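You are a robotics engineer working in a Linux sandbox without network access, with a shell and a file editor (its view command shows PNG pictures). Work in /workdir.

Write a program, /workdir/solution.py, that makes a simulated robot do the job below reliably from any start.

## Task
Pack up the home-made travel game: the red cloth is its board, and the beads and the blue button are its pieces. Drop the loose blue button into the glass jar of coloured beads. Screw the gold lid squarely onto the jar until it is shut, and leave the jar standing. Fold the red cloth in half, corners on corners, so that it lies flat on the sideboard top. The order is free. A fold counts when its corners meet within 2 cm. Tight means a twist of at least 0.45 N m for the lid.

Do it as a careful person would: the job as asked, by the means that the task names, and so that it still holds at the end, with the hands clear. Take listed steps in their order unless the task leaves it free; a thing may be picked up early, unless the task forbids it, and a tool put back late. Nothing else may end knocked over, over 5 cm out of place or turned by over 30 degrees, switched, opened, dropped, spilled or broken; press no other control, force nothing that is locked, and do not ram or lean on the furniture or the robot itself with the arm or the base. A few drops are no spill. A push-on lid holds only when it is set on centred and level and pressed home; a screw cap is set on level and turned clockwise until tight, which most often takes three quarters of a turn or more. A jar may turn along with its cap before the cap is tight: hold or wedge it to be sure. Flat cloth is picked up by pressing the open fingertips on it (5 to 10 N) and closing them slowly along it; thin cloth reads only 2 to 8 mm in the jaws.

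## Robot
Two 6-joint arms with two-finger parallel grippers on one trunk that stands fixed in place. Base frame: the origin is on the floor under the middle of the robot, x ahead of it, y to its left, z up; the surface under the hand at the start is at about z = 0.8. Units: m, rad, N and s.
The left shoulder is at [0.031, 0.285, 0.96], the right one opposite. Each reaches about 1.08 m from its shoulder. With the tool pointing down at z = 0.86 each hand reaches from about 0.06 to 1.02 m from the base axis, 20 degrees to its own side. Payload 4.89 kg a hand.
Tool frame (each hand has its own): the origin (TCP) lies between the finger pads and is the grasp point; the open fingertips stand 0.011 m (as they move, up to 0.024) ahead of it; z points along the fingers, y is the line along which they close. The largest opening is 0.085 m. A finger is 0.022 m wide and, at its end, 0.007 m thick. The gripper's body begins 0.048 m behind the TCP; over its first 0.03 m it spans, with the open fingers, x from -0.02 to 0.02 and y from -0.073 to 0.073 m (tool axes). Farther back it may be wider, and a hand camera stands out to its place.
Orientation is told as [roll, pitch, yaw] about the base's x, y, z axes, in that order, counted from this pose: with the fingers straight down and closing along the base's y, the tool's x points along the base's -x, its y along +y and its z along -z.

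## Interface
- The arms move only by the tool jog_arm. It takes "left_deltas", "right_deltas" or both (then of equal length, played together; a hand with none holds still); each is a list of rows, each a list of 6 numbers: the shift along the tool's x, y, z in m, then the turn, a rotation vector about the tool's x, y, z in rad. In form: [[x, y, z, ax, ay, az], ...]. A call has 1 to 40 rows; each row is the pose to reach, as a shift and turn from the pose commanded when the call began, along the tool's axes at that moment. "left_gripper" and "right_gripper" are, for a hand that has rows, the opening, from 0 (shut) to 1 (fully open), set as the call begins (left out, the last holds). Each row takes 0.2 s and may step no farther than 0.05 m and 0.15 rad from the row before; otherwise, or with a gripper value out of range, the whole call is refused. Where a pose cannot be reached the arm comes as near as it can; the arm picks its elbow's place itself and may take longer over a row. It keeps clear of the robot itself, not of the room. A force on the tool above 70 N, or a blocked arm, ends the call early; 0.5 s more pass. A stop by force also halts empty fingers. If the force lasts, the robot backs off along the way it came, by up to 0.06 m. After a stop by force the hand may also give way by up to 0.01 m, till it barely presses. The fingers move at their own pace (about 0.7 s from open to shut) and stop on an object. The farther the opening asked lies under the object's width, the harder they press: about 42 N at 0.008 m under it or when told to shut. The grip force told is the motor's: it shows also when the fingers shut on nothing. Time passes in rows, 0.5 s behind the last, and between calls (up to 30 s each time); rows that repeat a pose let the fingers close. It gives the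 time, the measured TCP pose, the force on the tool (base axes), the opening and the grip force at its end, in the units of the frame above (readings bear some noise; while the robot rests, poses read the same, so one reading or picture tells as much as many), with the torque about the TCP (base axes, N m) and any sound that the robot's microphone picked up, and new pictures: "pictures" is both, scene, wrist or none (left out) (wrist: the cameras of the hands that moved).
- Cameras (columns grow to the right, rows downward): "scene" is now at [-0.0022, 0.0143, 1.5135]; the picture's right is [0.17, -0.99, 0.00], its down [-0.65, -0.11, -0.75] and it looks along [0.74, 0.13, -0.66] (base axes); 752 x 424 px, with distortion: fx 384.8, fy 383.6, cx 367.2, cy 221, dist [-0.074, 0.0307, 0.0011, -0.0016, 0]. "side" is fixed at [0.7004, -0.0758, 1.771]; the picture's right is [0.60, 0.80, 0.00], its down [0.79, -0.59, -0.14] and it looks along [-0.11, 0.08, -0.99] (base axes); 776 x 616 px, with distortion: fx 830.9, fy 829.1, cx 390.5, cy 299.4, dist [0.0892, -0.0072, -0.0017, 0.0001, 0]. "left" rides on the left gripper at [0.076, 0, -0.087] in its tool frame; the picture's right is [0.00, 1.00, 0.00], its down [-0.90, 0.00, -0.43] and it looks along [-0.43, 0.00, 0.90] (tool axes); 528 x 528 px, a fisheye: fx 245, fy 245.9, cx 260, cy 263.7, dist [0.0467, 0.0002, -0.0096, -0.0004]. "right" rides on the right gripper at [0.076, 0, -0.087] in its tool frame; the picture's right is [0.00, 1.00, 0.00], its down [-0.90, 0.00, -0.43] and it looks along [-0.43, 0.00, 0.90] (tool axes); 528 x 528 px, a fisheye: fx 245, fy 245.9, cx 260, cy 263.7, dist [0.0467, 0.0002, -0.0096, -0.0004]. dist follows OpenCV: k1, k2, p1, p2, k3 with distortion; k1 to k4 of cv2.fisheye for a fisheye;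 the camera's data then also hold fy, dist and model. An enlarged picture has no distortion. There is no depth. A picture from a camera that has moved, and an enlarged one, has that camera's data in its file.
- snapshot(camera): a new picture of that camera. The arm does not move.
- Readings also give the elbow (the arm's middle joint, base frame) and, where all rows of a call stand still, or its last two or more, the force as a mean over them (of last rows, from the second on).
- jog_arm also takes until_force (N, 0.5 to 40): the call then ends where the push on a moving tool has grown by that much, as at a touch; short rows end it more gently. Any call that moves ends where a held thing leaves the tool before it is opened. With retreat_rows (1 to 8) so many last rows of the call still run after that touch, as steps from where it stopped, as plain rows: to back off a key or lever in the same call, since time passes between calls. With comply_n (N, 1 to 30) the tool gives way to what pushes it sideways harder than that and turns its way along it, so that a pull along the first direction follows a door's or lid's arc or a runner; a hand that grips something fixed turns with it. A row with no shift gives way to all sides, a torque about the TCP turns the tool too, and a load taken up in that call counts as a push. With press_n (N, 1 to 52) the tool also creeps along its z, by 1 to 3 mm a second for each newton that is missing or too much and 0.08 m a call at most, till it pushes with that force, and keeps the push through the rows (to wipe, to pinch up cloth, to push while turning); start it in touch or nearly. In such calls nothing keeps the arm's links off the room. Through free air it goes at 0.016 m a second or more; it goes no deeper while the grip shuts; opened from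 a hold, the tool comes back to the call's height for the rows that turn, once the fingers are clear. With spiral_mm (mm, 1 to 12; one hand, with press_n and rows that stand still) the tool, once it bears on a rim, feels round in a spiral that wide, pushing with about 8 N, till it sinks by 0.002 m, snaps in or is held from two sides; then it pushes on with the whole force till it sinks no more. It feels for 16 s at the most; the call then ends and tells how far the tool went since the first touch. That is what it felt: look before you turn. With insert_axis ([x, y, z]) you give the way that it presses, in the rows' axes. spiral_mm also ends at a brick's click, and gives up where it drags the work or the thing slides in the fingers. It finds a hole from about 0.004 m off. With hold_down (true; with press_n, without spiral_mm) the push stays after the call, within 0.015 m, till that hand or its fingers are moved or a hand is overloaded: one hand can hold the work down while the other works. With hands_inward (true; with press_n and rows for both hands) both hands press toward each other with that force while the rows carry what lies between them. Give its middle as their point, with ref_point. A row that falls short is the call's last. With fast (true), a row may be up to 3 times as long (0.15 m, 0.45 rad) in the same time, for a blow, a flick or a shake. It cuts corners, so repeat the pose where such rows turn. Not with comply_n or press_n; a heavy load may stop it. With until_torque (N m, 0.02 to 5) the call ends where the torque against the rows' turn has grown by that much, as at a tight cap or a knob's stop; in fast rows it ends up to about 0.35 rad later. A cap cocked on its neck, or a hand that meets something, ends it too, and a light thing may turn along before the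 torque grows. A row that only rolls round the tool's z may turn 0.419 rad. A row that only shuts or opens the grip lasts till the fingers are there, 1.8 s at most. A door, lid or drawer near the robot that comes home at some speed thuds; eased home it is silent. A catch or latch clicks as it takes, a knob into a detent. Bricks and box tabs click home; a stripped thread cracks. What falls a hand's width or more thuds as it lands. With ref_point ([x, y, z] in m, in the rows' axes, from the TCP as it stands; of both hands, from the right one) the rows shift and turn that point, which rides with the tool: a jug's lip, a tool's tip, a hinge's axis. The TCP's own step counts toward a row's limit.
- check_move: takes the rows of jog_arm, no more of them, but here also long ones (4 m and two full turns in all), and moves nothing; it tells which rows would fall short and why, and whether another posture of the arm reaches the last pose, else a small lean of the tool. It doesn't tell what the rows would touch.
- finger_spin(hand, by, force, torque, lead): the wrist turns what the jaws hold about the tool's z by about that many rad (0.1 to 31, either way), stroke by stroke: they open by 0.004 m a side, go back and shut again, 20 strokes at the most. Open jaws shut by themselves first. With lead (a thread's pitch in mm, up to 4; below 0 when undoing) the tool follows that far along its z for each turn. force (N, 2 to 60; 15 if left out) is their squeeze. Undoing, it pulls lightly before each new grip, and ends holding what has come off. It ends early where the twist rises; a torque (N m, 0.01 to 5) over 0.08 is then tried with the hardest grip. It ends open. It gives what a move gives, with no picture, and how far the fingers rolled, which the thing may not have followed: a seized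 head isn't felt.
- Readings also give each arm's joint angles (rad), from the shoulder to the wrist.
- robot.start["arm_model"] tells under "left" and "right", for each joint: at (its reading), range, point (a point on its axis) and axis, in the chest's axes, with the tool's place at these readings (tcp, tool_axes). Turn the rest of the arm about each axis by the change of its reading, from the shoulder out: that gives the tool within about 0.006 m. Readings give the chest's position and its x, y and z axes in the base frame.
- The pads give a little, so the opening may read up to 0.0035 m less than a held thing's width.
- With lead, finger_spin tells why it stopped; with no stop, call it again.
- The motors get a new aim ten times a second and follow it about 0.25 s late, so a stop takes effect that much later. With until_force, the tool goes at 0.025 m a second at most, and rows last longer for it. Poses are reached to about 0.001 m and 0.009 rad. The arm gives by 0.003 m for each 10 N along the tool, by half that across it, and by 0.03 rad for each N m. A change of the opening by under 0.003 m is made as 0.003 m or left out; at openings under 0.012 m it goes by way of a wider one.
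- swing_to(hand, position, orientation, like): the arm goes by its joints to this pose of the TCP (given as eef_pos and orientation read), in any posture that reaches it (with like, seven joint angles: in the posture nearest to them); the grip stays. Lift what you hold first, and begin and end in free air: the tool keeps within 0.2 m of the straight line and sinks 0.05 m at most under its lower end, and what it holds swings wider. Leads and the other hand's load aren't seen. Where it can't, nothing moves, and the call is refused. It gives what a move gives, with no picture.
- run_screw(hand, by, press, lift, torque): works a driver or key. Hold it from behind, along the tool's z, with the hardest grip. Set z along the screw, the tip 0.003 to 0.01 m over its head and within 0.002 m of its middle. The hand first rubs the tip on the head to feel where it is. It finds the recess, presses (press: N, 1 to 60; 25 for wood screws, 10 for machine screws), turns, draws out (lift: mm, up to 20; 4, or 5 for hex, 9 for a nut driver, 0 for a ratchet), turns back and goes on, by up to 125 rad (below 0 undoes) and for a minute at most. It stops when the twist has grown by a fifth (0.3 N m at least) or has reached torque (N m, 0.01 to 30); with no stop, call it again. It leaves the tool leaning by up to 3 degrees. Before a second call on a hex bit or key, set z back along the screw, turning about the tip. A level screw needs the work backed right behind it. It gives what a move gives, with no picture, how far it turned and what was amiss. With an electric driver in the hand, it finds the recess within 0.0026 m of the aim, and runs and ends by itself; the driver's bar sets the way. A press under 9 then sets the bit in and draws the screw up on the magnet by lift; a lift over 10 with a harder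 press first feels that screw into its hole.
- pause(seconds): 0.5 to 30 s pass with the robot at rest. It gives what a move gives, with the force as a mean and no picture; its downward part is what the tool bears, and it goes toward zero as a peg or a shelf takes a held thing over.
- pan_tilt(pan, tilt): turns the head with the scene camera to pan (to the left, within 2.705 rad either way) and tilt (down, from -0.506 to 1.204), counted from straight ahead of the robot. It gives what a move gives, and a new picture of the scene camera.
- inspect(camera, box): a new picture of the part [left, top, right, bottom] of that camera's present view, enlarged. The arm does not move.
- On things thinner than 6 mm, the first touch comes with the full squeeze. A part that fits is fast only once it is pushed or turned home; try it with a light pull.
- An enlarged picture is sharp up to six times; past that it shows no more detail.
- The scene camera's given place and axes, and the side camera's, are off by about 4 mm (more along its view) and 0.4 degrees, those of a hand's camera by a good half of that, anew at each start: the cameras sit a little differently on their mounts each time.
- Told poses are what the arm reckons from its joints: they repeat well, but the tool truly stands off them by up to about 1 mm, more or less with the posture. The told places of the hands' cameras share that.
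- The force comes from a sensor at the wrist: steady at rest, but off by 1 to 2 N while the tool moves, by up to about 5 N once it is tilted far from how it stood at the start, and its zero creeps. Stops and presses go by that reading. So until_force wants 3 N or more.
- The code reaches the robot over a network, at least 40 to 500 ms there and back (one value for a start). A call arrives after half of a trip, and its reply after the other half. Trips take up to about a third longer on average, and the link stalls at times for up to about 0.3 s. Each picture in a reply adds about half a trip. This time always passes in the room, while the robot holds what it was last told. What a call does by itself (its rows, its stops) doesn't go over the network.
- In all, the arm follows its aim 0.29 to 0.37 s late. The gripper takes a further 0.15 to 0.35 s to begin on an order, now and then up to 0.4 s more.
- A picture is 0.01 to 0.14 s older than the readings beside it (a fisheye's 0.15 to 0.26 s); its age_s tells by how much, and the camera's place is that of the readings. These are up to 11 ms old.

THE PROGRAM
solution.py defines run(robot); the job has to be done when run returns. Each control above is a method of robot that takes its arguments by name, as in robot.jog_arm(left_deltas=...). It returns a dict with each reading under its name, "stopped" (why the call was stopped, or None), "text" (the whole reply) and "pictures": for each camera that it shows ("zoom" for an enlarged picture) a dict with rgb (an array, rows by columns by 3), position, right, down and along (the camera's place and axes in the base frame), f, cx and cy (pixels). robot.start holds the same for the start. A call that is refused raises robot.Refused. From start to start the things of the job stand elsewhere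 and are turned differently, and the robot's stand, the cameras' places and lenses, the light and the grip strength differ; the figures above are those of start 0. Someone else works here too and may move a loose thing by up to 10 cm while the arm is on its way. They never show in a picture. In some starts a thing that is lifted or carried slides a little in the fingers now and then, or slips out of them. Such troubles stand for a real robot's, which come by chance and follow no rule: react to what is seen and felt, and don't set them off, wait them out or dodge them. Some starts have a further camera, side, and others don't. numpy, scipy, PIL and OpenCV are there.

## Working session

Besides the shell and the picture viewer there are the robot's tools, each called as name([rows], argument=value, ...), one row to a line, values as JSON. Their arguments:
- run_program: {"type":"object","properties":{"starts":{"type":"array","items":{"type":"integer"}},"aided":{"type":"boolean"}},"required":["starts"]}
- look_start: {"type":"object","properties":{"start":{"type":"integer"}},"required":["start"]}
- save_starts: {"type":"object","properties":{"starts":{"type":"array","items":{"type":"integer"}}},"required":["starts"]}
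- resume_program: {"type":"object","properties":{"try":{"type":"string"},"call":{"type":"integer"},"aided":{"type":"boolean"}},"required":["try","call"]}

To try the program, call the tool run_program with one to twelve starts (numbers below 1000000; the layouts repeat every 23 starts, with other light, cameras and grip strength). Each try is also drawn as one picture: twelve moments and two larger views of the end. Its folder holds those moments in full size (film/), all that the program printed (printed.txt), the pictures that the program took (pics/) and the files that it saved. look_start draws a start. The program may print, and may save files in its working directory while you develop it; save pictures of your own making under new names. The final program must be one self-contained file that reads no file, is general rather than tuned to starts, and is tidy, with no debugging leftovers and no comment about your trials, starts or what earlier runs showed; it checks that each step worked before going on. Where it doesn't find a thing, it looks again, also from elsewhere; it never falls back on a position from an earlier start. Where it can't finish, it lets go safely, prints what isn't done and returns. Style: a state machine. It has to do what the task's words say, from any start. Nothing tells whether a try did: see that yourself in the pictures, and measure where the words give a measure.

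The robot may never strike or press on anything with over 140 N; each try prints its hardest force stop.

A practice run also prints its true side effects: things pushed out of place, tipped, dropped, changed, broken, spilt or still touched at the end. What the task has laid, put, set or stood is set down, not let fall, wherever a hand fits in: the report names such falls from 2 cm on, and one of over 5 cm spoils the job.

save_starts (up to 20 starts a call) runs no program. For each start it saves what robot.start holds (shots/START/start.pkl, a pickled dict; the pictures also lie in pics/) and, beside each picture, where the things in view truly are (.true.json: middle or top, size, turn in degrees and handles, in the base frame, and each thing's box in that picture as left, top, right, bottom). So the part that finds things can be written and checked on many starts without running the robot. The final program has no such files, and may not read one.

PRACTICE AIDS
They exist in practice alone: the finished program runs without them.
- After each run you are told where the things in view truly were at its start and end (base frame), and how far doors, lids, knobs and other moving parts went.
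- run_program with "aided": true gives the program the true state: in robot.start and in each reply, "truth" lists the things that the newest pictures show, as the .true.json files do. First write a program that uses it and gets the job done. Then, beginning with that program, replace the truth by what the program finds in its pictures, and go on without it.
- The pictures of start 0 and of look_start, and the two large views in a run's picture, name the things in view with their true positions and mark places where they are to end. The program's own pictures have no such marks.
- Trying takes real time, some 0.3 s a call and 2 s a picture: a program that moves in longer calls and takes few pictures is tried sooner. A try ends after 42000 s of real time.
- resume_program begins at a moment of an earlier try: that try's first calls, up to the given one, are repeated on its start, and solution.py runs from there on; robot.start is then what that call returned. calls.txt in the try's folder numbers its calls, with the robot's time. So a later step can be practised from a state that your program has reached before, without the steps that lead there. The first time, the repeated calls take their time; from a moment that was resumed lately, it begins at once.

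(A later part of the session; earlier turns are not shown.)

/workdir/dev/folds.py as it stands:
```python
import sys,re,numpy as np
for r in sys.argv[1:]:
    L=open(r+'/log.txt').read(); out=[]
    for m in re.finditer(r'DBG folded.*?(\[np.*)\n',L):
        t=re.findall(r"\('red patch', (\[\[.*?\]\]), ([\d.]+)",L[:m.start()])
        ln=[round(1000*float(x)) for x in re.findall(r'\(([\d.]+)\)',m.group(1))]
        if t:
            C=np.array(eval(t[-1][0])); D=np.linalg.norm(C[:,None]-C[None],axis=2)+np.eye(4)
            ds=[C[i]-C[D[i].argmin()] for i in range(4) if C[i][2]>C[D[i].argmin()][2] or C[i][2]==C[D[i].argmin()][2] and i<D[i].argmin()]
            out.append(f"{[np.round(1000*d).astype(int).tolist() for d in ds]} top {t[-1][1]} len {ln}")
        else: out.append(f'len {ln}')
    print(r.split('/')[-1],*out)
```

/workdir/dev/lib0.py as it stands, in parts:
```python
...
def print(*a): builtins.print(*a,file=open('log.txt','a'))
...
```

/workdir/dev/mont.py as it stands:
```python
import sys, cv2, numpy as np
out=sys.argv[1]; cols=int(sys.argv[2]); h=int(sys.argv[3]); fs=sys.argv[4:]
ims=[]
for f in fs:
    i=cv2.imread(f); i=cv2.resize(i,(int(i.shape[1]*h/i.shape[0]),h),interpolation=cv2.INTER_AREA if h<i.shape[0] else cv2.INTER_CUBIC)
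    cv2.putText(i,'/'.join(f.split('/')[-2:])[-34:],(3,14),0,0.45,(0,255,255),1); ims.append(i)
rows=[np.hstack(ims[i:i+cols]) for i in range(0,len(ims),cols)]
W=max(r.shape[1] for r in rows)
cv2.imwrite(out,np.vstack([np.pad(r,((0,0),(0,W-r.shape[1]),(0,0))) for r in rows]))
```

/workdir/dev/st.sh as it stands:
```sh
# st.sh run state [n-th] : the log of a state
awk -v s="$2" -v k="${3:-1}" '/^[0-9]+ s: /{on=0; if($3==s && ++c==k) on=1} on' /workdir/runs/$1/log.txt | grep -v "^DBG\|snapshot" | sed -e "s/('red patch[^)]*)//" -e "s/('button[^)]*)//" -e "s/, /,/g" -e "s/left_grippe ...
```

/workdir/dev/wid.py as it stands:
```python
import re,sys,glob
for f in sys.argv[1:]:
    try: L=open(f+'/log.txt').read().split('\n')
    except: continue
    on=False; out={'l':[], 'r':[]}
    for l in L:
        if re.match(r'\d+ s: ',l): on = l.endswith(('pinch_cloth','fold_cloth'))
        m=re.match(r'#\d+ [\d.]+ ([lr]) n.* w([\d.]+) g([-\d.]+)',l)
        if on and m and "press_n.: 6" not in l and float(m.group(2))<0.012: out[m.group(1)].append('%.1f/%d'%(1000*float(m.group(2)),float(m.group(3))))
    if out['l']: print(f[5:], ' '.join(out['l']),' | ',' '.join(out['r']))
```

run_program(starts=[0,2,6,7,8,9,11,10,3,12], aided=true)

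```text
start 0: the program ran to its end; ended at 102 s after 50 calls; force stops 0; side effects: none; picture: runs/052_start0/film.png
truly, at the start (base frame, m): button middle [0.713, -0.184, 0.802], turned -161.0 degrees; bead jar middle [0.814, 0.03, 0.854], turned -67.0 degrees; red patch middle [0.62, -0.02, 0.8], its own corners [[0.489, -0.096, 0.8], [0.739, -0.114, 0.8], [0.751, 0.056, 0.8], [0.501, 0.073, 0.8]], 100% lying open; sideboard top top [0.67, 0.15, 0.8], turned -90.0 degrees; press dial middle [0.461, 0.29, 0.85], turned to 0.0 degrees (shut 0.0, open 270.0); press power key middle [0.468, 0.355, 0.832], slid to -0.0 (shut 0.0, open 0.002); press platen middle [0.637, 0.57, 1.048], turned to 55.0 degrees (shut 0.0, open 55.0); heat press middle [0.623, 0.485, 0.867], turned -90.0 degrees; heart pattern middle [0.535, -0.38, 0.8], its own corners [[0.425, -0.235, 0.8], [0.435, -0.532, 0.8], [0.645, -0.525, 0.8], [0.635, -0.228, 0.8]], 100% lying open; lid middle [0.82, 0.13, 0.807], turned -90.0 degrees
truly, at the end (base frame, m): button middle [0.713, -0.184, 0.802], turned -161.0 degrees; bead jar middle [0.592, 0.152, 0.854], turned -66.0 degrees; red patch middle [0.562, -0.016, 0.802], its own corners [[0.499, -0.096, 0.8], [0.496, -0.093, 0.803], [0.506, 0.071, 0.81], [0.513, 0.073, 0.8]], 50% lying open; sideboard top top [0.67, 0.15, 0.8], turned -90.0 degrees; press dial middle [0.461, 0.29, 0.85], turned to 0.0 degrees (shut 0.0, open 270.0); press power key middle [0.468, 0.355, 0.832], slid to -0.0 (shut 0.0, open 0.002); heart pattern middle [0.535, -0.38, 0.8], its own corners [[0.425, -0.235, 0.8], [0.435, -0.532, 0.8], [0.645, -0.525, 0.8], [0.635, -0.228, 0.8]], 100% lying open; heat press middle [0.623, 0.485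, 0.867], turned -90.0 degrees; press platen middle [0.637, 0.57, 1.048], turned to 55.0 degrees (shut 0.0, open 55.0)
truly, parts that move: press dial turns from 0 (shut) to 270 (open) degrees: 0 at the start, 0 to 0 on the way, 0 at the end; press power key slides from 0 (shut) to 2 (open) mm: -0 at the start, -0 to -0 on the way, -0 at the end; press platen turns from 0 (shut) to 55 (open) degrees: 55 at the start, 55 to 55 on the way, 55 at the end; small buttons drawer slides from 0 (shut) to 90 (open) mm: 0 at the start, 0 to 0 on the way, 0 at the end; small stones drawer slides from 0 (shut) to 90 (open) mm: 0 at the start, 0 to 0 on the way, 0 at the end; small thread drawer slides from 0 (shut) to 90 (open) mm: 0 at the start, 0 to 0 on the way, 0 at the end; small spares drawer slides from 0 (shut) to 90 (open) mm: 0 at the start, 0 to 0 on the way, 0 at the end; top sideboard drawer slides from 0 (shut) to 408 (open) mm: 0 at the start, 0 to 0 on the way, 0 at the end

start 2: the program ran to its end; ended at 89 s after 50 calls; force stops 0; side effects: none; picture: runs/052_start2/film.png
truly, at the start (base frame, m): button middle [0.667, -0.219, 0.802], turned 22.0 degrees; bead jar middle [0.841, -0.058, 0.854], turned 164.0 degrees; red patch middle [0.62, -0.07, 0.8], its own corners [[0.489, -0.146, 0.8], [0.739, -0.164, 0.8], [0.751, 0.006, 0.8], [0.501, 0.023, 0.8]], 100% lying open; sideboard top top [0.67, 0.1, 0.8], turned -90.0 degrees; press dial middle [0.461, 0.24, 0.85], turned to 0.0 degrees (shut 0.0, open 270.0); press power key middle [0.468, 0.305, 0.832], slid to -0.0 (shut 0.0, open 0.002); press platen middle [0.637, 0.52, 1.048], turned to 55.0 degrees (shut 0.0, open 55.0); heart pattern middle [0.535, -0.43, 0.8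], its own corners [[0.425, -0.285, 0.8], [0.435, -0.582, 0.8], [0.645, -0.575, 0.8], [0.635, -0.278, 0.8]], 100% lying open; heat press middle [0.623, 0.435, 0.867], turned -90.0 degrees
truly, at the end (base frame, m): button middle [0.667, -0.219, 0.802], turned 22.0 degrees; bead jar middle [0.591, 0.101, 0.854], turned 164.0 degrees; red patch middle [0.562, -0.068, 0.802], its own corners [[0.499, -0.147, 0.8], [0.496, -0.145, 0.804], [0.506, 0.019, 0.808], [0.513, 0.022, 0.8]], 50% lying open; sideboard top top [0.67, 0.1, 0.8], turned -90.0 degrees; press dial middle [0.461, 0.24, 0.85], turned to 0.0 degrees (shut 0.0, open 270.0); press power key middle [0.468, 0.305, 0.832], slid to -0.0 (shut 0.0, open 0.002); heart pattern middle [0.535, -0.43, 0.8], its own corners [[0.425, -0.285, 0.8], [0.435, -0.582, 0.8], [0.645, -0.575, 0.8], [0.635, -0.278, 0.8]], 100% lying open; press platen middle [0.637, 0.52, 1.048], turned to 55.0 degrees (shut 0.0, open 55.0); heat press middle [0.623, 0.435, 0.867], turned -90.0 degrees
truly, parts that move: press dial turns from 0 (shut) to 270 (open) degrees: 0 at the start, 0 to 0 on the way, 0 at the end; press power key slides from 0 (shut) to 2 (open) mm: -0 at the start, -0 to -0 on the way, -0 at the end; press platen turns from 0 (shut) to 55 (open) degrees: 55 at the start, 55 to 55 on the way, 55 at the end; small buttons drawer slides from 0 (shut) to 90 (open) mm: 0 at the start, 0 to 0 on the way, 0 at the end; small stones drawer slides from 0 (shut) to 90 (open) mm: 0 at the start, 0 to 0 on the way, 0 at the end; small thread drawer slides from 0 (shut) to 90 (open) mm: 0 at the start, 0 to 0 on the way, 0 at the end; small spares drawer slides from 0 (shut) to 90 (open) mm: 0 at the start, 0 to 0 on the way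, 0 at the end; top sideboard drawer slides from 0 (shut) to 408 (open) mm: 0 at the start, 0 to 0 on the way, 0 at the end

start 6: the program ran to its end; ended at 97 s after 50 calls; force stops 0; side effects: bead jar was pushed out of place; picture: runs/052_start6/film.png
truly, at the start (base frame, m): button middle [0.6, -0.244, 0.802], turned -124.0 degrees; bead jar middle [0.796, -0.121, 0.854], turned 126.0 degrees; red patch middle [0.62, -0.07, 0.8], its own corners [[0.489, -0.146, 0.8], [0.739, -0.164, 0.8], [0.751, 0.006, 0.8], [0.501, 0.023, 0.8]], 100% lying open; sideboard top top [0.67, 0.1, 0.8], turned -90.0 degrees; press dial middle [0.461, 0.24, 0.85], turned to 0.0 degrees (shut 0.0, open 270.0); thread spool middle [0.82, -0.491, 0.892], turned -90.0 degrees; press platen middle [0.637, 0.52, 1.048], turned to 55.0 degrees (shut 0.0, open 55.0); small buttons drawer middle [0.851, -0.409, 0.885], slid to 0.0 (shut 0.0, open 0.09); heart pattern middle [0.535, -0.43, 0.8], its own corners [[0.425, -0.285, 0.8], [0.435, -0.582, 0.8], [0.645, -0.575, 0.8], [0.635, -0.278, 0.8]], 100% lying open; press power key middle [0.468, 0.305, 0.832], slid to -0.0 (shut 0.0, open 0.002); small thread drawer middle [0.851, -0.511, 0.885], slid to 0.0 (shut 0.0, open 0.09); pot lid middle [0.824, -0.397, 0.83], turned -90.0 degrees; trimmings box middle [0.855, -0.46, 0.864], turned -90.0 degrees; heat press middle [0.623, 0.435, 0.867], turned -90.0 degrees; small stones drawer middle [0.851, -0.409, 0.822], slid to 0.0 (shut 0.0, open 0.09); small spares drawer middle [0.851, -0.511, 0.822], slid to 0.0 (shut 0.0, open 0.09)
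truly, at the end (base frame, m): button middle [0.6, -0.244, 0.802], turned -124.0 degrees; bead jar middle [0.592, 0.103, 0.854], turned 126.0 degrees; red patch middle [0.56, -0.066, 0.802], its own corners [[0.497, -0.146, 0.8], [0.493, -0.145, 0.806], [0.505, 0.021, 0.809], [0.511, 0.023, 0.8]], 50% lying open; sideboard top top [0.67, 0.1, 0.8], turned -90.0 degrees; press dial middle [0.461, 0.24, 0.85], turned to 0.0 degrees (shut 0.0, open 270.0); press power key middle [0.468, 0.305, 0.832], slid to -0.0 (shut 0.0, open 0.002); heart pattern middle [0.535, -0.43, 0.8], its own corners [[0.425, -0.285, 0.8], [0.435, -0.582, 0.8], [0.645, -0.575, 0.8], [0.635, -0.278, 0.8]], 100% lying open; press platen middle [0.637, 0.52, 1.048], turned to 55.0 degrees (shut 0.0, open 55.0); heat press middle [0.623, 0.435, 0.867], turned -90.0 degrees
truly, parts that move: press dial turns from 0 (shut) to 270 (open) degrees: 0 at the start, 0 to 0 on the way, 0 at the end; press platen turns from 0 (shut) to 55 (open) degrees: 55 at the start, 55 to 55 on the way, 55 at the end; small buttons drawer slides from 0 (shut) to 90 (open) mm: 0 at the start, 0 to 0 on the way, 0 at the end; press power key slides from 0 (shut) to 2 (open) mm: -0 at the start, -0 to -0 on the way, -0 at the end; small thread drawer slides from 0 (shut) to 90 (open) mm: 0 at the start, 0 to 0 on the way, 0 at the end; small stones drawer slides from 0 (shut) to 90 (open) mm: 0 at the start, 0 to 0 on the way, 0 at the end; small spares drawer slides from 0 (shut) to 90 (open) mm: 0 at the start, 0 to 0 on the way, 0 at the end; top sideboard drawer slides from 0 (shut) to 408 (open) mm: 0 at the start, 0 to 0 on the way, 0 at the end

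start 7: the program ran to its end; ended at 92 s after 50 calls; force stops 0; side effects: none; picture: runs/052_start7/film.png
truly, at the start (base frame, m): button middle [0.498, -0.149, 0.802], turned -51.0 degrees; bead jar middle [0.813, 0.068, 0.854], turned -14.0 degrees; red patch middle [0.62, 0.03, 0.8], its own corners [[0.489, -0.046, 0.8], [0.739, -0.064, 0.8], [0.751, 0.106, 0.8], [0.501, 0.123, 0.8]], 100% lying open; sideboard top top [0.67, 0.2, 0.8], turned -90.0 degrees; press platen middle [0.637, 0.62, 1.048], turned to 55.0 degrees (shut 0.0, open 55.0); heart pattern middle [0.535, -0.33, 0.8], its own corners [[0.425, -0.185, 0.8], [0.435, -0.482, 0.8], [0.645, -0.475, 0.8], [0.635, -0.178, 0.8]], 100% lying open; press dial middle [0.461, 0.34, 0.85], turned to 0.0 degrees (shut 0.0, open 270.0); press power key middle [0.468, 0.405, 0.832], slid to -0.0 (shut 0.0, open 0.002); heat press middle [0.623, 0.535, 0.867], turned -90.0 degrees; thread spool middle [0.82, -0.391, 0.892], turned -90.0 degrees; small buttons drawer middle [0.851, -0.309, 0.885], slid to 0.0 (shut 0.0, open 0.09)
truly, at the end (base frame, m): button middle [0.498, -0.149, 0.802], turned -51.0 degrees; bead jar middle [0.593, 0.204, 0.854], turned -9.0 degrees; red patch middle [0.551, 0.035, 0.802], its own corners [[0.486, -0.045, 0.8], [0.495, -0.04, 0.807], [0.508, 0.122, 0.806], [0.503, 0.125, 0.8]], 49% lying open; sideboard top top [0.67, 0.2, 0.8], turned -90.0 degrees; press dial middle [0.461, 0.34, 0.85], turned to 0.0 degrees (shut 0.0, open 270.0); press power key middle [0.468, 0.405, 0.832], slid to -0.0 (shut 0.0, open 0.002); heart pattern middle [0.535, -0.33, 0.8], its own corners [[0.425, -0.185, 0.8], [0.435, -0.482, 0.8], [0.645, -0.475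, 0.8], [0.635, -0.178, 0.8]], 100% lying open; heat press middle [0.623, 0.535, 0.867], turned -90.0 degrees
truly, parts that move: press platen turns from 0 (shut) to 55 (open) degrees: 55 at the start, 55 to 55 on the way, 55 at the end; press dial turns from 0 (shut) to 270 (open) degrees: 0 at the start, 0 to 0 on the way, 0 at the end; press power key slides from 0 (shut) to 2 (open) mm: -0 at the start, -0 to -0 on the way, -0 at the end; small buttons drawer slides from 0 (shut) to 90 (open) mm: 0 at the start, 0 to 0 on the way, 0 at the end; small stones drawer slides from 0 (shut) to 90 (open) mm: 0 at the start, 0 to 0 on the way, 0 at the end; small thread drawer slides from 0 (shut) to 90 (open) mm: 0 at the start, 0 to 0 on the way, 0 at the end; small spares drawer slides from 0 (shut) to 90 (open) mm: 0 at the start, 0 to 0 on the way, 0 at the end; top sideboard drawer slides from 0 (shut) to 408 (open) mm: 0 at the start, 0 to 0 on the way, 0 at the end

start 8: the program ran to its end; ended at 102 s after 50 calls; force stops 0; side effects: none; picture: runs/052_start8/film.png
truly, at the start (base frame, m): button middle [0.909, -0.126, 0.802], turned 104.0 degrees; bead jar middle [0.805, -0.06, 0.854], turned 49.0 degrees; red patch middle [0.62, -0.07, 0.8], its own corners [[0.489, -0.146, 0.8], [0.739, -0.164, 0.8], [0.751, 0.006, 0.8], [0.501, 0.023, 0.8]], 100% lying open; sideboard top top [0.67, 0.1, 0.8], turned -90.0 degrees; press dial middle [0.461, 0.24, 0.85], turned to 0.0 degrees (shut 0.0, open 270.0); heart pattern middle [0.535, -0.43, 0.8], its own corners [[0.425, -0.285, 0.8], [0.435, -0.582, 0.8], [0.645, -0.575, 0.8], [0.635, -0.278, 0.8]], 100% lying open; press power key middle [0.468, 0.305, 0.832], slid to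 -0.0 (shut 0.0, open 0.002); small buttons drawer middle [0.851, -0.409, 0.885], slid to 0.0 (shut 0.0, open 0.09); thread spool middle [0.82, -0.491, 0.892], turned -90.0 degrees; pot lid middle [0.824, -0.397, 0.83], turned -90.0 degrees; press platen middle [0.637, 0.52, 1.048], turned to 55.0 degrees (shut 0.0, open 55.0); small thread drawer middle [0.851, -0.511, 0.885], slid to 0.0 (shut 0.0, open 0.09); trimmings box middle [0.855, -0.46, 0.864], turned -90.0 degrees; pen pot middle [0.86, -0.23, 0.849], turned -90.0 degrees; heat press middle [0.623, 0.435, 0.867], turned -90.0 degrees; small stones drawer middle [0.851, -0.409, 0.822], slid to 0.0 (shut 0.0, open 0.09)
truly, at the end (base frame, m): button middle [0.909, -0.126, 0.802], turned 104.0 degrees; bead jar middle [0.589, 0.101, 0.854], turned 49.0 degrees; red patch middle [0.559, -0.072, 0.802], its own corners [[0.495, -0.152, 0.8], [0.497, -0.145, 0.809], [0.517, 0.016, 0.807], [0.508, 0.017, 0.8]], 49% lying open; sideboard top top [0.67, 0.1, 0.8], turned -90.0 degrees; press dial middle [0.461, 0.24, 0.85], turned to 0.0 degrees (shut 0.0, open 270.0); press power key middle [0.468, 0.305, 0.832], slid to -0.0 (shut 0.0, open 0.002); press platen middle [0.637, 0.52, 1.048], turned to 55.0 degrees (shut 0.0, open 55.0); heart pattern middle [0.535, -0.43, 0.8], its own corners [[0.425, -0.285, 0.8], [0.435, -0.582, 0.8], [0.645, -0.575, 0.8], [0.635, -0.278, 0.8]], 100% lying open; heat press middle [0.623, 0.435, 0.867], turned -90.0 degrees
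truly, parts that move: press dial turns from 0 (shut) to 270 (open) degrees: 0 at the start, 0 to 0 on the way, 0 at the end; press power key slides from 0 (shut) to 2 (open) mm: -0 at the start, -0 to -0 on the way, -0 at the end; small buttons drawer slides from 0 (shut) to 90 (open) mm: 0 at the start, 0 to 0 on the way, 0 at the end; press platen turns from 0 (shut) to 55 (open) degrees: 55 at the start, 55 to 55 on the way, 55 at the end; small thread drawer slides from 0 (shut) to 90 (open) mm: 0 at the start, 0 to 0 on the way, 0 at the end; small stones drawer slides from 0 (shut) to 90 (open) mm: 0 at the start, 0 to 0 on the way, 0 at the end; small spares drawer slides from 0 (shut) to 90 (open) mm: 0 at the start, 0 to 0 on the way, 0 at the end; top sideboard drawer slides from 0 (shut) to 408 (open) mm: 0 at the start, 0 to 0 on the way, 0 at the end
    FAULT pinch l 0.006

start 9: the program ran to its end; ended at 92 s after 50 calls; force stops 0; side effects: none; picture: runs/052_start9/film.png
truly, at the start (base frame, m): button middle [0.771, -0.371, 0.802], turned 89.0 degrees; bead jar middle [0.811, 0.031, 0.854], turned 75.0 degrees; red patch middle [0.671, -0.02, 0.8], its own corners [[0.54, -0.096, 0.8], [0.79, -0.114, 0.8], [0.802, 0.056, 0.8], [0.552, 0.074, 0.8]], 100% lying open; sideboard top top [0.72, 0.15, 0.8], turned -90.0 degrees; press dial middle [0.511, 0.29, 0.85], turned to 0.0 degrees (shut 0.0, open 270.0); press power key middle [0.518, 0.355, 0.832], slid to -0.0 (shut 0.0, open 0.002); press platen middle [0.687, 0.57, 1.048], turned to 55.0 degrees (shut 0.0, open 55.0)
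truly, at the end (base frame, m): button middle [0.771, -0.371, 0.802], turned 89.0 degrees; bead jar middle [0.638, 0.153, 0.854], turned 75.0 degrees; red patch middle [0.613, -0.013, 0.802], its own corners [[0.549, -0.093, 0.8], [0.552, -0.089, 0.808], [0.564, 0.073, 0.809], [0.561, 0.076, 0.8]], 49% lying open; sideboard top top [0.72, 0.15, 0.8], turned -90.0 degrees; press dial middle [0.511, 0.29, 0.85], turned to 0.0 degrees (shut 0.0, open 270.0); press power key middle [0.518, 0.355, 0.832], slid to -0.0 (shut 0.0, open 0.002); heart pattern middle [0.585, -0.38, 0.8], its own corners [[0.475, -0.235, 0.8], [0.485, -0.532, 0.8], [0.695, -0.525, 0.8], [0.685, -0.228, 0.8]], 100% lying open; heat press middle [0.672, 0.485, 0.867], turned -90.0 degrees
truly, parts that move: press dial turns from 0 (shut) to 270 (open) degrees: 0 at the start, 0 to 0 on the way, 0 at the end; press power key slides from 0 (shut) to 2 (open) mm: -0 at the start, -0 to -0 on the way, -0 at the end; press platen turns from 0 (shut) to 55 (open) degrees: 55 at the start, 55 to 55 on the way, 55 at the end; small buttons drawer slides from 0 (shut) to 90 (open) mm: 0 at the start, 0 to 0 on the way, 0 at the end; small stones drawer slides from 0 (shut) to 90 (open) mm: 0 at the start, 0 to 0 on the way, 0 at the end; small thread drawer slides from 0 (shut) to 90 (open) mm: 0 at the start, 0 to 0 on the way, 0 at the end; small spares drawer slides from 0 (shut) to 90 (open) mm: 0 at the start, 0 to 0 on the way, 0 at the end; top sideboard drawer slides from 0 (shut) to 408 (open) mm: 0 at the start, 0 to 0 on the way, 0 at the end
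    FAULT pinch r 0.008

start 11: the program ran to its end; ended at 101 s after 50 calls; force stops 0; side effects: bead jar was pushed out of place; picture: runs/052_start11/film.png
truly, at the start (base frame, m): button middle [0.525, -0.204, 0.802], turned -48.0 degrees; bead jar middle [0.781, -0.219, 0.854], turned 68.0 degrees; red patch middle [0.67, -0.02, 0.8], its own corners [[0.539, -0.096, 0.8], [0.789, -0.114, 0.8], [0.801, 0.056, 0.8], [0.551, 0.073, 0.8]], 100% lying open; sideboard top top [0.72, 0.15, 0.8], turned -90.0 degrees; press dial middle [0.511, 0.29, 0.85], turned to 0.0 degrees (shut 0.0, open 270.0); press power key middle [0.518, 0.355, 0.832], slid to -0.0 (shut 0.0, open 0.002); heart pattern middle [0.585, -0.38, 0.8], its own corners [[0.475, -0.235, 0.8], [0.485, -0.532, 0.8], [0.695, -0.525, 0.8], [0.685, -0.228, 0.8]], 100% lying open
truly, at the end (base frame, m): button middle [0.525, -0.204, 0.802], turned -48.0 degrees; bead jar middle [0.64, 0.152, 0.854], turned 68.0 degrees; red patch middle [0.609, -0.018, 0.802], its own corners [[0.545, -0.098, 0.8], [0.549, -0.095, 0.81], [0.564, 0.068, 0.813], [0.557, 0.071, 0.8]], 49% lying open; sideboard top top [0.72, 0.15, 0.8], turned -90.0 degrees; press dial middle [0.511, 0.29, 0.85], turned to 0.0 degrees (shut 0.0, open 270.0); press power key middle [0.518, 0.355, 0.832], slid to -0.0 (shut 0.0, open 0.002); heart pattern middle [0.585, -0.38, 0.8], its own corners [[0.475, -0.235, 0.8], [0.485, -0.532, 0.8], [0.695, -0.525, 0.8], [0.685, -0.228, 0.8]], 100% lying open; heat press middle [0.673, 0.485, 0.867], turned -90.0 degrees
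truly, parts that move: press dial turns from 0 (shut) to 270 (open) degrees: 0 at the start, 0 to 0 on the way, 0 at the end; press power key slides from 0 (shut) to 2 (open) mm: -0 at the start, -0 to -0 on the way, -0 at the end; small buttons drawer slides from 0 (shut) to 90 (open) mm: 0 at the start, 0 to 0 on the way, 0 at the end; small stones drawer slides from 0 (shut) to 90 (open) mm: 0 at the start, 0 to 0 on the way, 0 at the end; small thread drawer slides from 0 (shut) to 90 (open) mm: 0 at the start, 0 to 0 on the way, 0 at the end; small spares drawer slides from 0 (shut) to 90 (open) mm: 0 at the start, 0 to 0 on the way, 0 at the end; top sideboard drawer slides from 0 (shut) to 408 (open) mm: 0 at the start, 0 to 0 on the way, 0 at the end; press platen turns from 0 (shut) to 55 (open) degrees: 55 at the start, 55 to 55 on the way, 55 at the end
    FAULT pinch lr 0.005

start 10: the program ran to its end; ended at 181 s after 84 calls; force stops 0; side effects: bead jar was pushed out of place; picture: runs/052_start10/film.png
truly, at the start (base frame, m): button middle [0.878, -0.215, 0.802], turned 101.0 degrees; bead jar middle [0.91, -0.108, 0.854], turned 160.0 degrees; red patch middle [0.72, -0.07, 0.8], its own corners [[0.589, -0.146, 0.8], [0.839, -0.164, 0.8], [0.851, 0.006, 0.8], [0.601, 0.023, 0.8]], 100% lying open; sideboard top top [0.77, 0.1, 0.8], turned -90.0 degrees; press dial middle [0.561, 0.24, 0.85], turned to 0.0 degrees (shut 0.0, open 270.0); press power key middle [0.568, 0.305, 0.832], slid to -0.0 (shut 0.0, open 0.002); press platen middle [0.737, 0.52, 1.048], turned to 55.0 degrees (shut 0.0, open 55.0); heat press middle [0.723, 0.435, 0.867], turned -90.0 degrees; heart pattern middle [0.635, -0.43, 0.8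], its own corners [[0.525, -0.285, 0.8], [0.535, -0.582, 0.8], [0.745, -0.575, 0.8], [0.735, -0.278, 0.8]], 100% lying open
truly, at the end (base frame, m): button middle [0.878, -0.215, 0.802], turned 101.0 degrees; bead jar middle [0.692, 0.103, 0.854], turned 160.0 degrees; red patch middle [0.65, -0.072, 0.803], its own corners [[0.577, -0.142, 0.8], [0.597, -0.138, 0.805], [0.616, 0.02, 0.808], [0.619, 0.022, 0.8]], 46% lying open; sideboard top top [0.77, 0.1, 0.8], turned -90.0 degrees; press dial middle [0.561, 0.24, 0.85], turned to 0.0 degrees (shut 0.0, open 270.0); press power key middle [0.568, 0.305, 0.832], slid to -0.0 (shut 0.0, open 0.002)
truly, parts that move: press dial turns from 0 (shut) to 270 (open) degrees: 0 at the start, 0 to 0 on the way, 0 at the end; press power key slides from 0 (shut) to 2 (open) mm: -0 at the start, -0 to -0 on the way, -0 at the end; press platen turns from 0 (shut) to 55 (open) degrees: 55 at the start, 55 to 55 on the way, 55 at the end; small buttons drawer slides from 0 (shut) to 90 (open) mm: 0 at the start, 0 to 0 on the way, 0 at the end; small stones drawer slides from 0 (shut) to 90 (open) mm: 0 at the start, 0 to 0 on the way, 0 at the end; small thread drawer slides from 0 (shut) to 90 (open) mm: 0 at the start, 0 to 0 on the way, 0 at the end; small spares drawer slides from 0 (shut) to 90 (open) mm: 0 at the start, 0 to 0 on the way, 0 at the end; top sideboard drawer slides from 0 (shut) to 408 (open) mm: 0 at the start, 0 to 0 on the way, 0 at the end
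    FAULT r 10 []
    a corner of the cloth has left the fingers

start 3: the program ran to its end; ended at 153 s after 84 calls; force stops 0; side effects: none; picture: runs/052_start3/film.png
truly, at the start (base frame, m): button middle [0.875, -0.053, 0.802], turned 31.0 degrees; bead jar middle [0.789, -0.01, 0.854], turned -28.0 degrees; red patch middle [0.62, 0.03, 0.8], its own corners [[0.489, -0.046, 0.8], [0.739, -0.064, 0.8], [0.751, 0.106, 0.8], [0.501, 0.123, 0.8]], 100% lying open; sideboard top top [0.67, 0.2, 0.8], turned -90.0 degrees; press platen middle [0.637, 0.62, 1.048], turned to 55.0 degrees (shut 0.0, open 55.0); press dial middle [0.461, 0.34, 0.85], turned to 0.0 degrees (shut 0.0, open 270.0); press power key middle [0.468, 0.405, 0.832], slid to -0.0 (shut 0.0, open 0.002); heart pattern middle [0.535, -0.33, 0.8], its own corners [[0.425, -0.185, 0.8], [0.435, -0.482, 0.8], [0.645, -0.475, 0.8], [0.635, -0.178, 0.8]], 100% lying open; heat press middle [0.623, 0.535, 0.867], turned -90.0 degrees
truly, at the end (base frame, m): button middle [0.875, -0.053, 0.802], turned 31.0 degrees; bead jar middle [0.591, 0.202, 0.854], turned -28.0 degrees; red patch middle [0.549, 0.03, 0.803], its own corners [[0.487, -0.049, 0.8], [0.506, -0.037, 0.806], [0.502, 0.116, 0.802], [0.509, 0.119, 0.8]], 46% lying open; sideboard top top [0.67, 0.2, 0.8], turned -90.0 degrees; press dial middle [0.461, 0.34, 0.85], turned to 0.0 degrees (shut 0.0, open 270.0); press power key middle [0.468, 0.405, 0.832], slid to -0.0 (shut 0.0, open 0.002); heart pattern middle [0.535, -0.33, 0.8], its own corners [[0.425, -0.185, 0.8], [0.435, -0.482, 0.8], [0.645, -0.475, 0.8], [0.635, -0.178, 0.8]], 100% lying open; heat press middle [0.623, 0.535, 0.867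], turned -90.0 degrees
truly, parts that move: press platen turns from 0 (shut) to 55 (open) degrees: 55 at the start, 55 to 55 on the way, 55 at the end; press dial turns from 0 (shut) to 270 (open) degrees: 0 at the start, 0 to 0 on the way, 0 at the end; press power key slides from 0 (shut) to 2 (open) mm: -0 at the start, -0 to -0 on the way, -0 at the end; small buttons drawer slides from 0 (shut) to 90 (open) mm: 0 at the start, 0 to 0 on the way, 0 at the end; small stones drawer slides from 0 (shut) to 90 (open) mm: 0 at the start, 0 to 0 on the way, 0 at the end; small thread drawer slides from 0 (shut) to 90 (open) mm: 0 at the start, 0 to 0 on the way, 0 at the end; small spares drawer slides from 0 (shut) to 90 (open) mm: 0 at the start, 0 to 0 on the way, 0 at the end; top sideboard drawer slides from 0 (shut) to 408 (open) mm: 0 at the start, 0 to 0 on the way, 0 at the end
    FAULT r 13 []
    a corner of the cloth has left the fingers

start 12: the program ran to its end; ended at 342 s after 152 calls; force stops 0; side effects: none; picture: runs/052_start12/film.png
truly, at the start (base frame, m): button middle [0.772, -0.323, 0.802], turned -45.0 degrees; bead jar middle [0.821, -0.085, 0.854], turned 170.0 degrees; red patch middle [0.62, -0.07, 0.8], its own corners [[0.489, -0.146, 0.8], [0.739, -0.164, 0.8], [0.751, 0.006, 0.8], [0.501, 0.024, 0.8]], 100% lying open; sideboard top top [0.67, 0.1, 0.8], turned -90.0 degrees; heart pattern middle [0.535, -0.43, 0.8], its own corners [[0.425, -0.285, 0.8], [0.435, -0.582, 0.8], [0.645, -0.575, 0.8], [0.635, -0.278, 0.8]], 100% lying open; press dial middle [0.461, 0.24, 0.85], turned to 0.0 degrees (shut 0.0, open 270.0); press power key middle [0.468, 0.305, 0.832], slid to -0.0 (shut 0.0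, open 0.002)
truly, at the end (base frame, m): button middle [0.772, -0.323, 0.802], turned -45.0 degrees; bead jar middle [0.591, 0.1, 0.854], turned 170.0 degrees; red patch middle [0.593, -0.065, 0.805], its own corners [[0.522, -0.139, 0.803], [0.677, -0.123, 0.833], [0.694, 0.008, 0.8], [0.494, 0.015, 0.802]], 67% lying open; sideboard top top [0.67, 0.1, 0.8], turned -90.0 degrees; press dial middle [0.461, 0.24, 0.85], turned to 0.0 degrees (shut 0.0, open 270.0); press power key middle [0.468, 0.305, 0.832], slid to -0.0 (shut 0.0, open 0.002); heart pattern middle [0.535, -0.43, 0.8], its own corners [[0.425, -0.285, 0.8], [0.435, -0.582, 0.8], [0.645, -0.575, 0.8], [0.635, -0.278, 0.8]], 100% lying open; press platen middle [0.637, 0.52, 1.048], turned to 55.0 degrees (shut 0.0, open 55.0); heat press middle [0.622, 0.435, 0.867], turned -90.0 degrees
truly, parts that move: press dial turns from 0 (shut) to 270 (open) degrees: 0 at the start, 0 to 0 on the way, 0 at the end; press power key slides from 0 (shut) to 2 (open) mm: -0 at the start, -0 to -0 on the way, -0 at the end; small buttons drawer slides from 0 (shut) to 90 (open) mm: 0 at the start, 0 to 0 on the way, 0 at the end; small stones drawer slides from 0 (shut) to 90 (open) mm: 0 at the start, 0 to 0 on the way, 0 at the end; small thread drawer slides from 0 (shut) to 90 (open) mm: 0 at the start, 0 to 0 on the way, 0 at the end; small spares drawer slides from 0 (shut) to 90 (open) mm: 0 at the start, 0 to 0 on the way, 0 at the end; press platen turns from 0 (shut) to 55 (open) degrees: 55 at the start, 55 to 55 on the way, 55 at the end; top sideboard drawer slides from 0 (shut) to 408 (open) mm: 0 at the start, 0 to 0 on the way, 0 at the end
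    FAULT l 8 []
    a corner of the cloth has left the fingers
    FAULT r 3 [1]
    a corner of the cloth has left the fingers
    the cloth does not lie open
    the cloth does not lie open
NOT done: the cloth is folded
```

```bash
cd /workdir && cp dev/final_v1.py solution.py; python3 dev/folds.py runs/052_*; sed -i 's/if on and m and float(m.group(2))<0.012/if on and m and "press_n.: 6" not in l and float(m.group(2))<0.012/' dev/wid.py; python3 dev/wid.py runs/052_*
```

```text
052_start0 [[-3, 3, 3], [-7, -2, 10]] top 0.815 len [125, 119]
052_start10 [[20, 4, 5], [-3, -2, 8]] top 0.817 len [108, 107]
052_start11 [[4, 3, 10], [7, -3, 13]] top 0.813 len [117, 118]
052_start12
052_start2 [[-3, 2, 4], [-7, -3, 8]] top 0.815 len [125, 119]
052_start3 [[19, 12, 6], [-7, -3, 2]] top 0.814 len [116, 106]
052_start6 [[-4, 1, 6], [-6, -2, 9]] top 0.814 len [124, 123]
052_start7 [[9, 5, 7], [5, -3, 6]] top 0.813 len [116, 114]
052_start8 [[2, 7, 9], [9, -1, 7]] top 0.814 len [116, 115]
052_start9 [[3, 4, 8], [3, -3, 9]] top 0.814 len [116, 114]
052_start0 1.6/15 1.6/15 1.6/15 1.6/15  |  1.6/42 1.6/41 1.6/42 1.6/42
052_start10 2.1/3 2.1/4 2.1/3 2.1/4 2.1/4 2.1/4 2.1/4 1.5/6 1.5/7 1.5/7 1.5/6  |  2.1/6 1.5/6 1.5/6 1.5/5 0.0/24 0.0/24 0.0/24 0.0/24 2.1/10 2.1/10 2.1/10 2.1/10
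052_start11 1.6/22 1.6/22 1.6/23 1.6/23  |  1.9/3 1.6/3 1.6/3 1.6/3
052_start12 1.9/6 1.9/6 1.9/6 0.0/23 0.0/22 0.0/23 0.0/23  |  1.5/8 1.5/7 1.5/8 1.5/9 1.5/8 1.5/8
052_start2 1.5/23 1.5/24 1.5/23 1.5/24  |  1.5/24 1.5/24 1.5/23 1.5/24
052_start3 1.5/9 1.5/8 1.5/9 1.5/8 1.5/8 1.5/9 1.5/9 1.5/11 1.5/11 1.5/11 1.5/10  |  1.5/8 1.5/8 1.5/7 1.5/8 0.0/27 0.0/28 0.0/28 0.0/28 1.5/10 1.5/11 1.5/10 1.5/10
052_start6 1.7/25 1.7/25 1.7/24 1.7/24  |  1.7/10 1.7/11 1.7/11 1.7/11
052_start7 1.6/11 1.6/12 1.6/12 1.6/11  |  1.6/21 1.6/20 1.6/21 1.6/20
052_start8 1.5/31 1.5/31 1.5/31 1.5/32  |  1.5/10 1.5/10 1.5/10 1.5/10
052_start9 1.7/20 1.7/20 1.7/20 1.7/20  |  1.7/25 1.7/26 1.7/26 1.7/25
```

```bash
cd /workdir && sh dev/st.sh 052_start10 smooth_corners | head -3; grep -B1 "DBG near" runs/052_start10/log.txt | grep -o "red patch[^)]*"; cat > dev/x_peek.py <<'E'
def run(robot):
    for c in ("left", "right"):
        r = robot.inspect(camera=c, box=[150, 150, 370, 370])
E
cp dev/x_peek.py solution.py
```

```text
154 s: smooth_corners
#73 157.5 l n14 g: 0.0,g: 0.0 p[0.6282,0.0073,0.8289] o[0.002,-0.051,-1.665] F[-0.3,0.0,-0.6] T0.01 w0.0 g24.5 
#73 157.5 r n14 g: 0.0,g: 0.0 p[0.6141,-0.138,0.829] o[-0.004,-0.047,1.464] F[1.3,-2.2,-0.7] T0.01 w0.0 g24.8 
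red patch', [[0.599, -0.148, 0.8], [0.729, -0.155, 0.888], [0.74, 0.014, 0.889], [0.611, 0.021, 0.8]], 0.901
red patch', [[0.6, -0.15, 0.8], [0.716, -0.148, 0.889], [0.745, 0.015, 0.887], [0.617, 0.019, 0.8]], 0.898
```

resume_program(try="052_start10", call=72)

```text
start 10: the program ran to its end; ended at 155 s after 2 calls; force stops 0; side effects: bead jar was pushed out of place; picture: runs/053_start10/film.png
truly, at the start (base frame, m): button middle [0.878, -0.215, 0.802], turned 101.0 degrees; bead jar middle [0.91, -0.108, 0.854], turned 160.0 degrees; red patch middle [0.72, -0.07, 0.8], its own corners [[0.589, -0.146, 0.8], [0.839, -0.164, 0.8], [0.851, 0.006, 0.8], [0.601, 0.023, 0.8]], 100% lying open; sideboard top top [0.77, 0.1, 0.8], turned -90.0 degrees; press dial middle [0.561, 0.24, 0.85], turned to 0.0 degrees (shut 0.0, open 270.0); press power key middle [0.568, 0.305, 0.832], slid to -0.0 (shut 0.0, open 0.002); press platen middle [0.737, 0.52, 1.048], turned to 55.0 degrees (shut 0.0, open 55.0); heat press middle [0.723, 0.435, 0.867], turned -90.0 degrees; heart pattern middle [0.635, -0.43, 0.8], its own corners [[0.525, -0.285, 0.8], [0.535, -0.582, 0.8], [0.745, -0.575, 0.8], [0.735, -0.278, 0.8]], 100% lying open
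truly, at the end (base frame, m): button middle [0.878, -0.215, 0.802], turned 101.0 degrees; bead jar middle [0.692, 0.103, 0.854], turned 160.0 degrees; red patch middle [0.652, -0.073, 0.804], its own corners [[0.576, -0.141, 0.8], [0.606, -0.138, 0.811], [0.637, 0.019, 0.815], [0.623, 0.022, 0.8]], 46% lying open; sideboard top top [0.77, 0.1, 0.8], turned -90.0 degrees; press dial middle [0.561, 0.24, 0.85], turned to 0.0 degrees (shut 0.0, open 270.0); top sideboard drawer middle [0.696, 0.1, 0.627], slid to 0.0 (shut 0.0, open 0.408); press power key middle [0.568, 0.305, 0.832], slid to -0.0 (shut 0.0, open 0.002); heart pattern middle [0.635, -0.43, 0.8], its own corners [[0.525, -0.285, 0.8], [0.535, -0.582, 0.8], [0.745, -0.575, 0.8], [0.735, -0.278, 0.8]], 100% lying open; lid middle [0.92, 0.08, 0.807], turned -90.0 degrees; heat press cord middle [0.908, 0.253, 0.813]; pen pot middle [0.96, -0.23, 0.849], turned -90.0 degrees; heat press middle [0.723, 0.435, 0.867], turned -90.0 degrees; button middle [0.922, -0.389, 0.872], turned -90.0 degrees; pot lid middle [0.924, -0.397, 0.83], turned -90.0 degrees
truly, parts that move: press dial turns from 0 (shut) to 270 (open) degrees: 0 at the start, 0 to 0 on the way, 0 at the end; press power key slides from 0 (shut) to 2 (open) mm: -0 at the start, -0 to -0 on the way, -0 at the end; press platen turns from 0 (shut) to 55 (open) degrees: 55 at the start, 55 to 55 on the way, 55 at the end; small buttons drawer slides from 0 (shut) to 90 (open) mm: 0 at the start, 0 to 0 on the way, 0 at the end; small stones drawer slides from 0 (shut) to 90 (open) mm: 0 at the start, 0 to 0 on the way, 0 at the end; small thread drawer slides from 0 (shut) to 90 (open) mm: 0 at the start, 0 to 0 on the way, 0 at the end;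 small spares drawer slides from 0 (shut) to 90 (open) mm: 0 at the start, 0 to 0 on the way, 0 at the end; top sideboard drawer slides from 0 (shut) to 408 (open) mm: 0 at the start, 0 to 0 on the way, 0 at the end
```

```bash
cd /workdir && cp dev/final_v1.py solution.py; python3 dev/mont.py dev/m.png 2 600 $(ls runs/053_start10/pics/*zoom*.png)
```

```text
(no output)
```

View /workdir/dev/m.png

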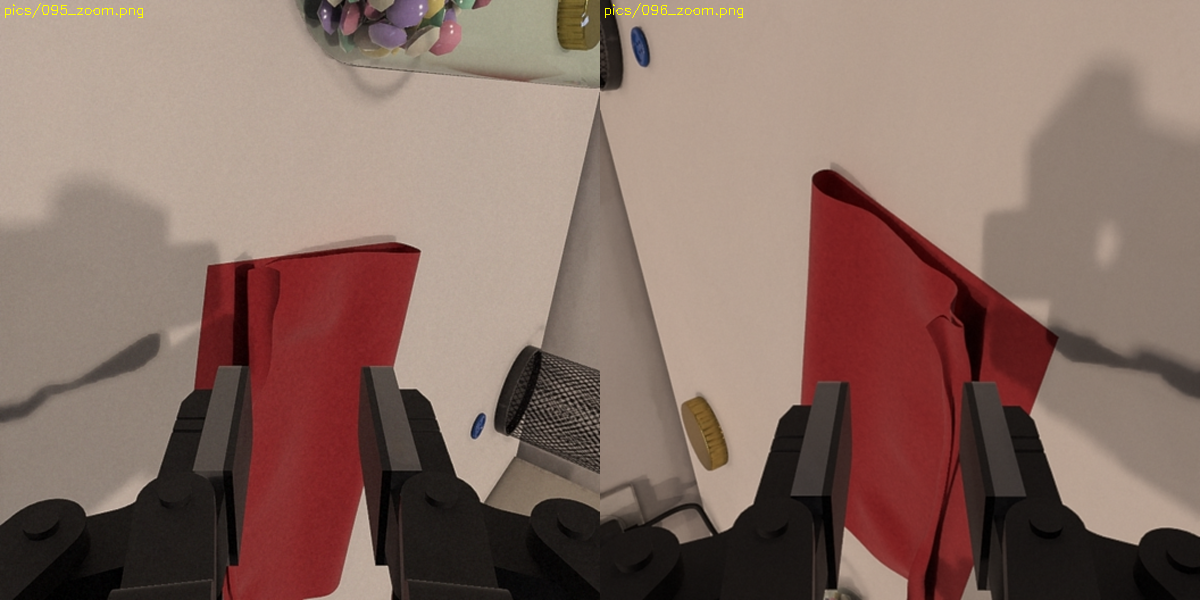

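```bash
cd /workdir && cat > dev/drag.py <<'E'
import re,sys,numpy as np
from numpy import array
from collections import namedtuple
Cloth=namedtuple('Cloth','near far')
for r in sys.argv[1:]:
    t=None; out=[]
    try: L=open(r+'/log.txt')
    except: continue
    for l in L:
        m=re.search(r"\('red patch', (\[\[.*?\]\]), ([\d.]+)",l)
        if m: t=np.array(eval(m.group(1)))
        if t is None: continue
        if l.startswith('DBG cloth'): a=t
        if l.startswith('DBG near'): b=t
        if l.startswith('DBG folded'):
            f=lambda v:' '.join('%3d'%round(1000*x) for x in v)
            out.append(f"up {f((b-a)[[0,3],0])} | down {f((t-b)[[0,3],0])} | dx {f((t[[1,2]]-t[[0,3]])[:,0])} | miss {f(np.linalg.norm(t[[1,2]]-t[[0,3]],axis=1))}")
    if out: print('%-13s'%r[5:],*out)
E
python3 dev/drag.py runs/02[5-9]_* runs/03*_* runs/05[0-2]_*
```

```text
026_start22   up  12  12 | down  -4  -3 | dx   2   2 | miss  13   6
027_start100  up  11  14 | down   0   0 | dx  -7   2 | miss  14   3
027_start101  up  12  13 | down  -1   0 | dx  -6  -2 | miss  14   5
027_start102  up  11  13 | down   0  -1 | dx  -7   2 | miss  11   8
027_start103  up  13  12 | down   1   0 | dx  -8  -3 | miss   9   8
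027_start104  up  12  15 | down  -5   5 | dx  -5  -9 | miss  11  12
027_start105  up  12  13 | down  -1  -1 | dx  -2  -3 | miss   9  10
027_start106  up  11  11 | down   0  -1 | dx  -7  -4 | miss  10   9
027_start107  up  13  13 | down   0   0 | dx  -6  -3 | miss  15   8
027_start108  up  11  13 | down   0   0 | dx  -8  -5 | miss   9   9
027_start109  up  18  16 | down  -9 -13 | dx   1   3 | miss  17  13
027_start110  up  11  14 | down   0  -2 | dx  -7  -1 | miss  16   7
027_start111  up  12  12 | down  -1   0 | dx  -5  -3 | miss  10  10
030_start0    up   9   5 | down  -8   4 | dx   5   8 | miss  13  13
034_start107  up  11  12 | down   0   0 | dx  -4   0 | miss   9   7
034_start112  up  10  14 | down  -5  -9 | dx  -7   9 | miss  10  14
034_start113  up  13  13 | down  -5  -4 | dx   4   5 | miss   8  11
034_start114  up  12  13 | down   0   0 | dx  -3   0 | miss   7   9
034_start115  up  14  14 | down  -4  -5 | dx   2  10 | miss   7  14
034_start116  up  12  13 | down   0  -2 | dx   0   3 | miss   7   8
034_start117  up  11  13 | down   0   0 | dx  -4   0 | miss   8   7
034_start118  up  10  13 | down  -1   0 | dx  -5   2 | miss   9   8
034_start119  up  12  15 | down  -6  -6 | dx   1   9 | miss   7  12
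034_start120  up  10  10 | down   0   0 | dx  -6  -2 | miss   9   5
034_start121  up  11  13 | down   0   0 | dx  -4   1 | miss   6   5
034_start122  up  16  13 | down  -1  -1 | dx   0   3 | miss   5   8
035_start120  up  10  13 | down   0   0 | dx  -7   6 | miss  12   8
035_start123  up  14  12 | down   0  -1 | dx  -2  -1 | miss   5   7
035_start124  up  10  13 | down   1  -2 | dx  -6   5 | miss   8   7
035_start125  up  12  11 | down   0  -1 | dx   0   1 | miss  10   7
035_start126  up  13  15 | down  -1  -1 | dx  -4  10 | miss  10  11
035_start127  up  15  13 | down  -4  -7 | dx   1  10 | miss   5  12
035_start128  up  12  10 | down  -1  -2 | dx  -2  -6 | miss   9  10
035_start129  up  13  13 | down  -5  -1 | dx   7   8 | miss   9  11
035_start130  up  10  13 | down   0  -1 | dx  -6   4 | miss  12   7
035_start131  up  11  12 | down   0   0 | dx  -4   3 | miss  11  11
035_start132  up  11  12 | down  -2   0 | dx  -3   1 | miss   8   7
035_start143  up  10  13 | down   0  -1 | dx  -6   3 | miss  11   9
036_start102  up  11  13 | down   0   0 | dx  -5   4 | miss  11   8
036_start109  up  11  13 | down  -1  -1 | dx  -5   2 | miss  10   8
036_start113  up  11  10 | down  -1  -2 | dx   0   3 | miss   5   6
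036_start117  up  10  13 | down   0  -1 | dx  -1   5 | miss   6   8
036_start123  up  13  15 | down   0  -4 | dx  -4   8 | miss   9  12
036_start6    up  11  16 | down  -4  -2 | dx   3   5 | miss   9   8
037_start11   up  13  12 | down  -4  -4 | dx   7   6 | miss   9  13
037_start2    up   0   0 | down   0   0 | dx 250 250 | miss 251 251
037_start4    up  12  10 | down  -1   0 | dx  -3   3 | miss   6   4
037_start7    up  10  16 | down   0   0 | dx  -6  11 | miss  13  13
038_start2    up  13  11 | down  -5  -4 | dx   3   4 | miss   5  10
039_start7    up  11  13 | down   0   0 | dx  -4   4 | miss  12   8
050_start3    up   8  10 | down  -7  -1 | dx  19   3 | miss  21  11
050_start4    up   9   7 | down   1  -2 | dx  -1   3 | miss   6  12
051_start1    up  13  15 | down  -6 -13 | dx  -4  12 | miss   8  13
051_start10   up  10   8 | down -11   1 | dx  21 -10 | miss  22  14
051_start5    up  11   5 | down  -7  -1 | dx  12   9 | miss  14  11
052_start0    up  11  12 | down  -1   0 | dx  -3  -7 | miss   5  12
052_start10   up   1   8 | down -23   2 | dx  20  -3 | miss  21   9
052_start11   up   6   5 | down   0   1 | dx   4   7 | miss  11  15
052_start2    up  11  11 | down  -1   1 | dx  -3  -7 | miss   5  11
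052_start3    up   3  11 | down -11  -3 | dx  19  -7 | miss  23   8
052_start6    up   9  10 | down  -1   0 | dx  -4  -6 | miss   7  11
052_start7    up   9  10 | down -12  -8 | dx   9   5 | miss  12   8
052_start8    up   9   7 | down  -3   0 | dx   2   9 | miss  12  11
052_start9    up   6   8 | down   3   1 | dx   3   3 | miss   9  10
```

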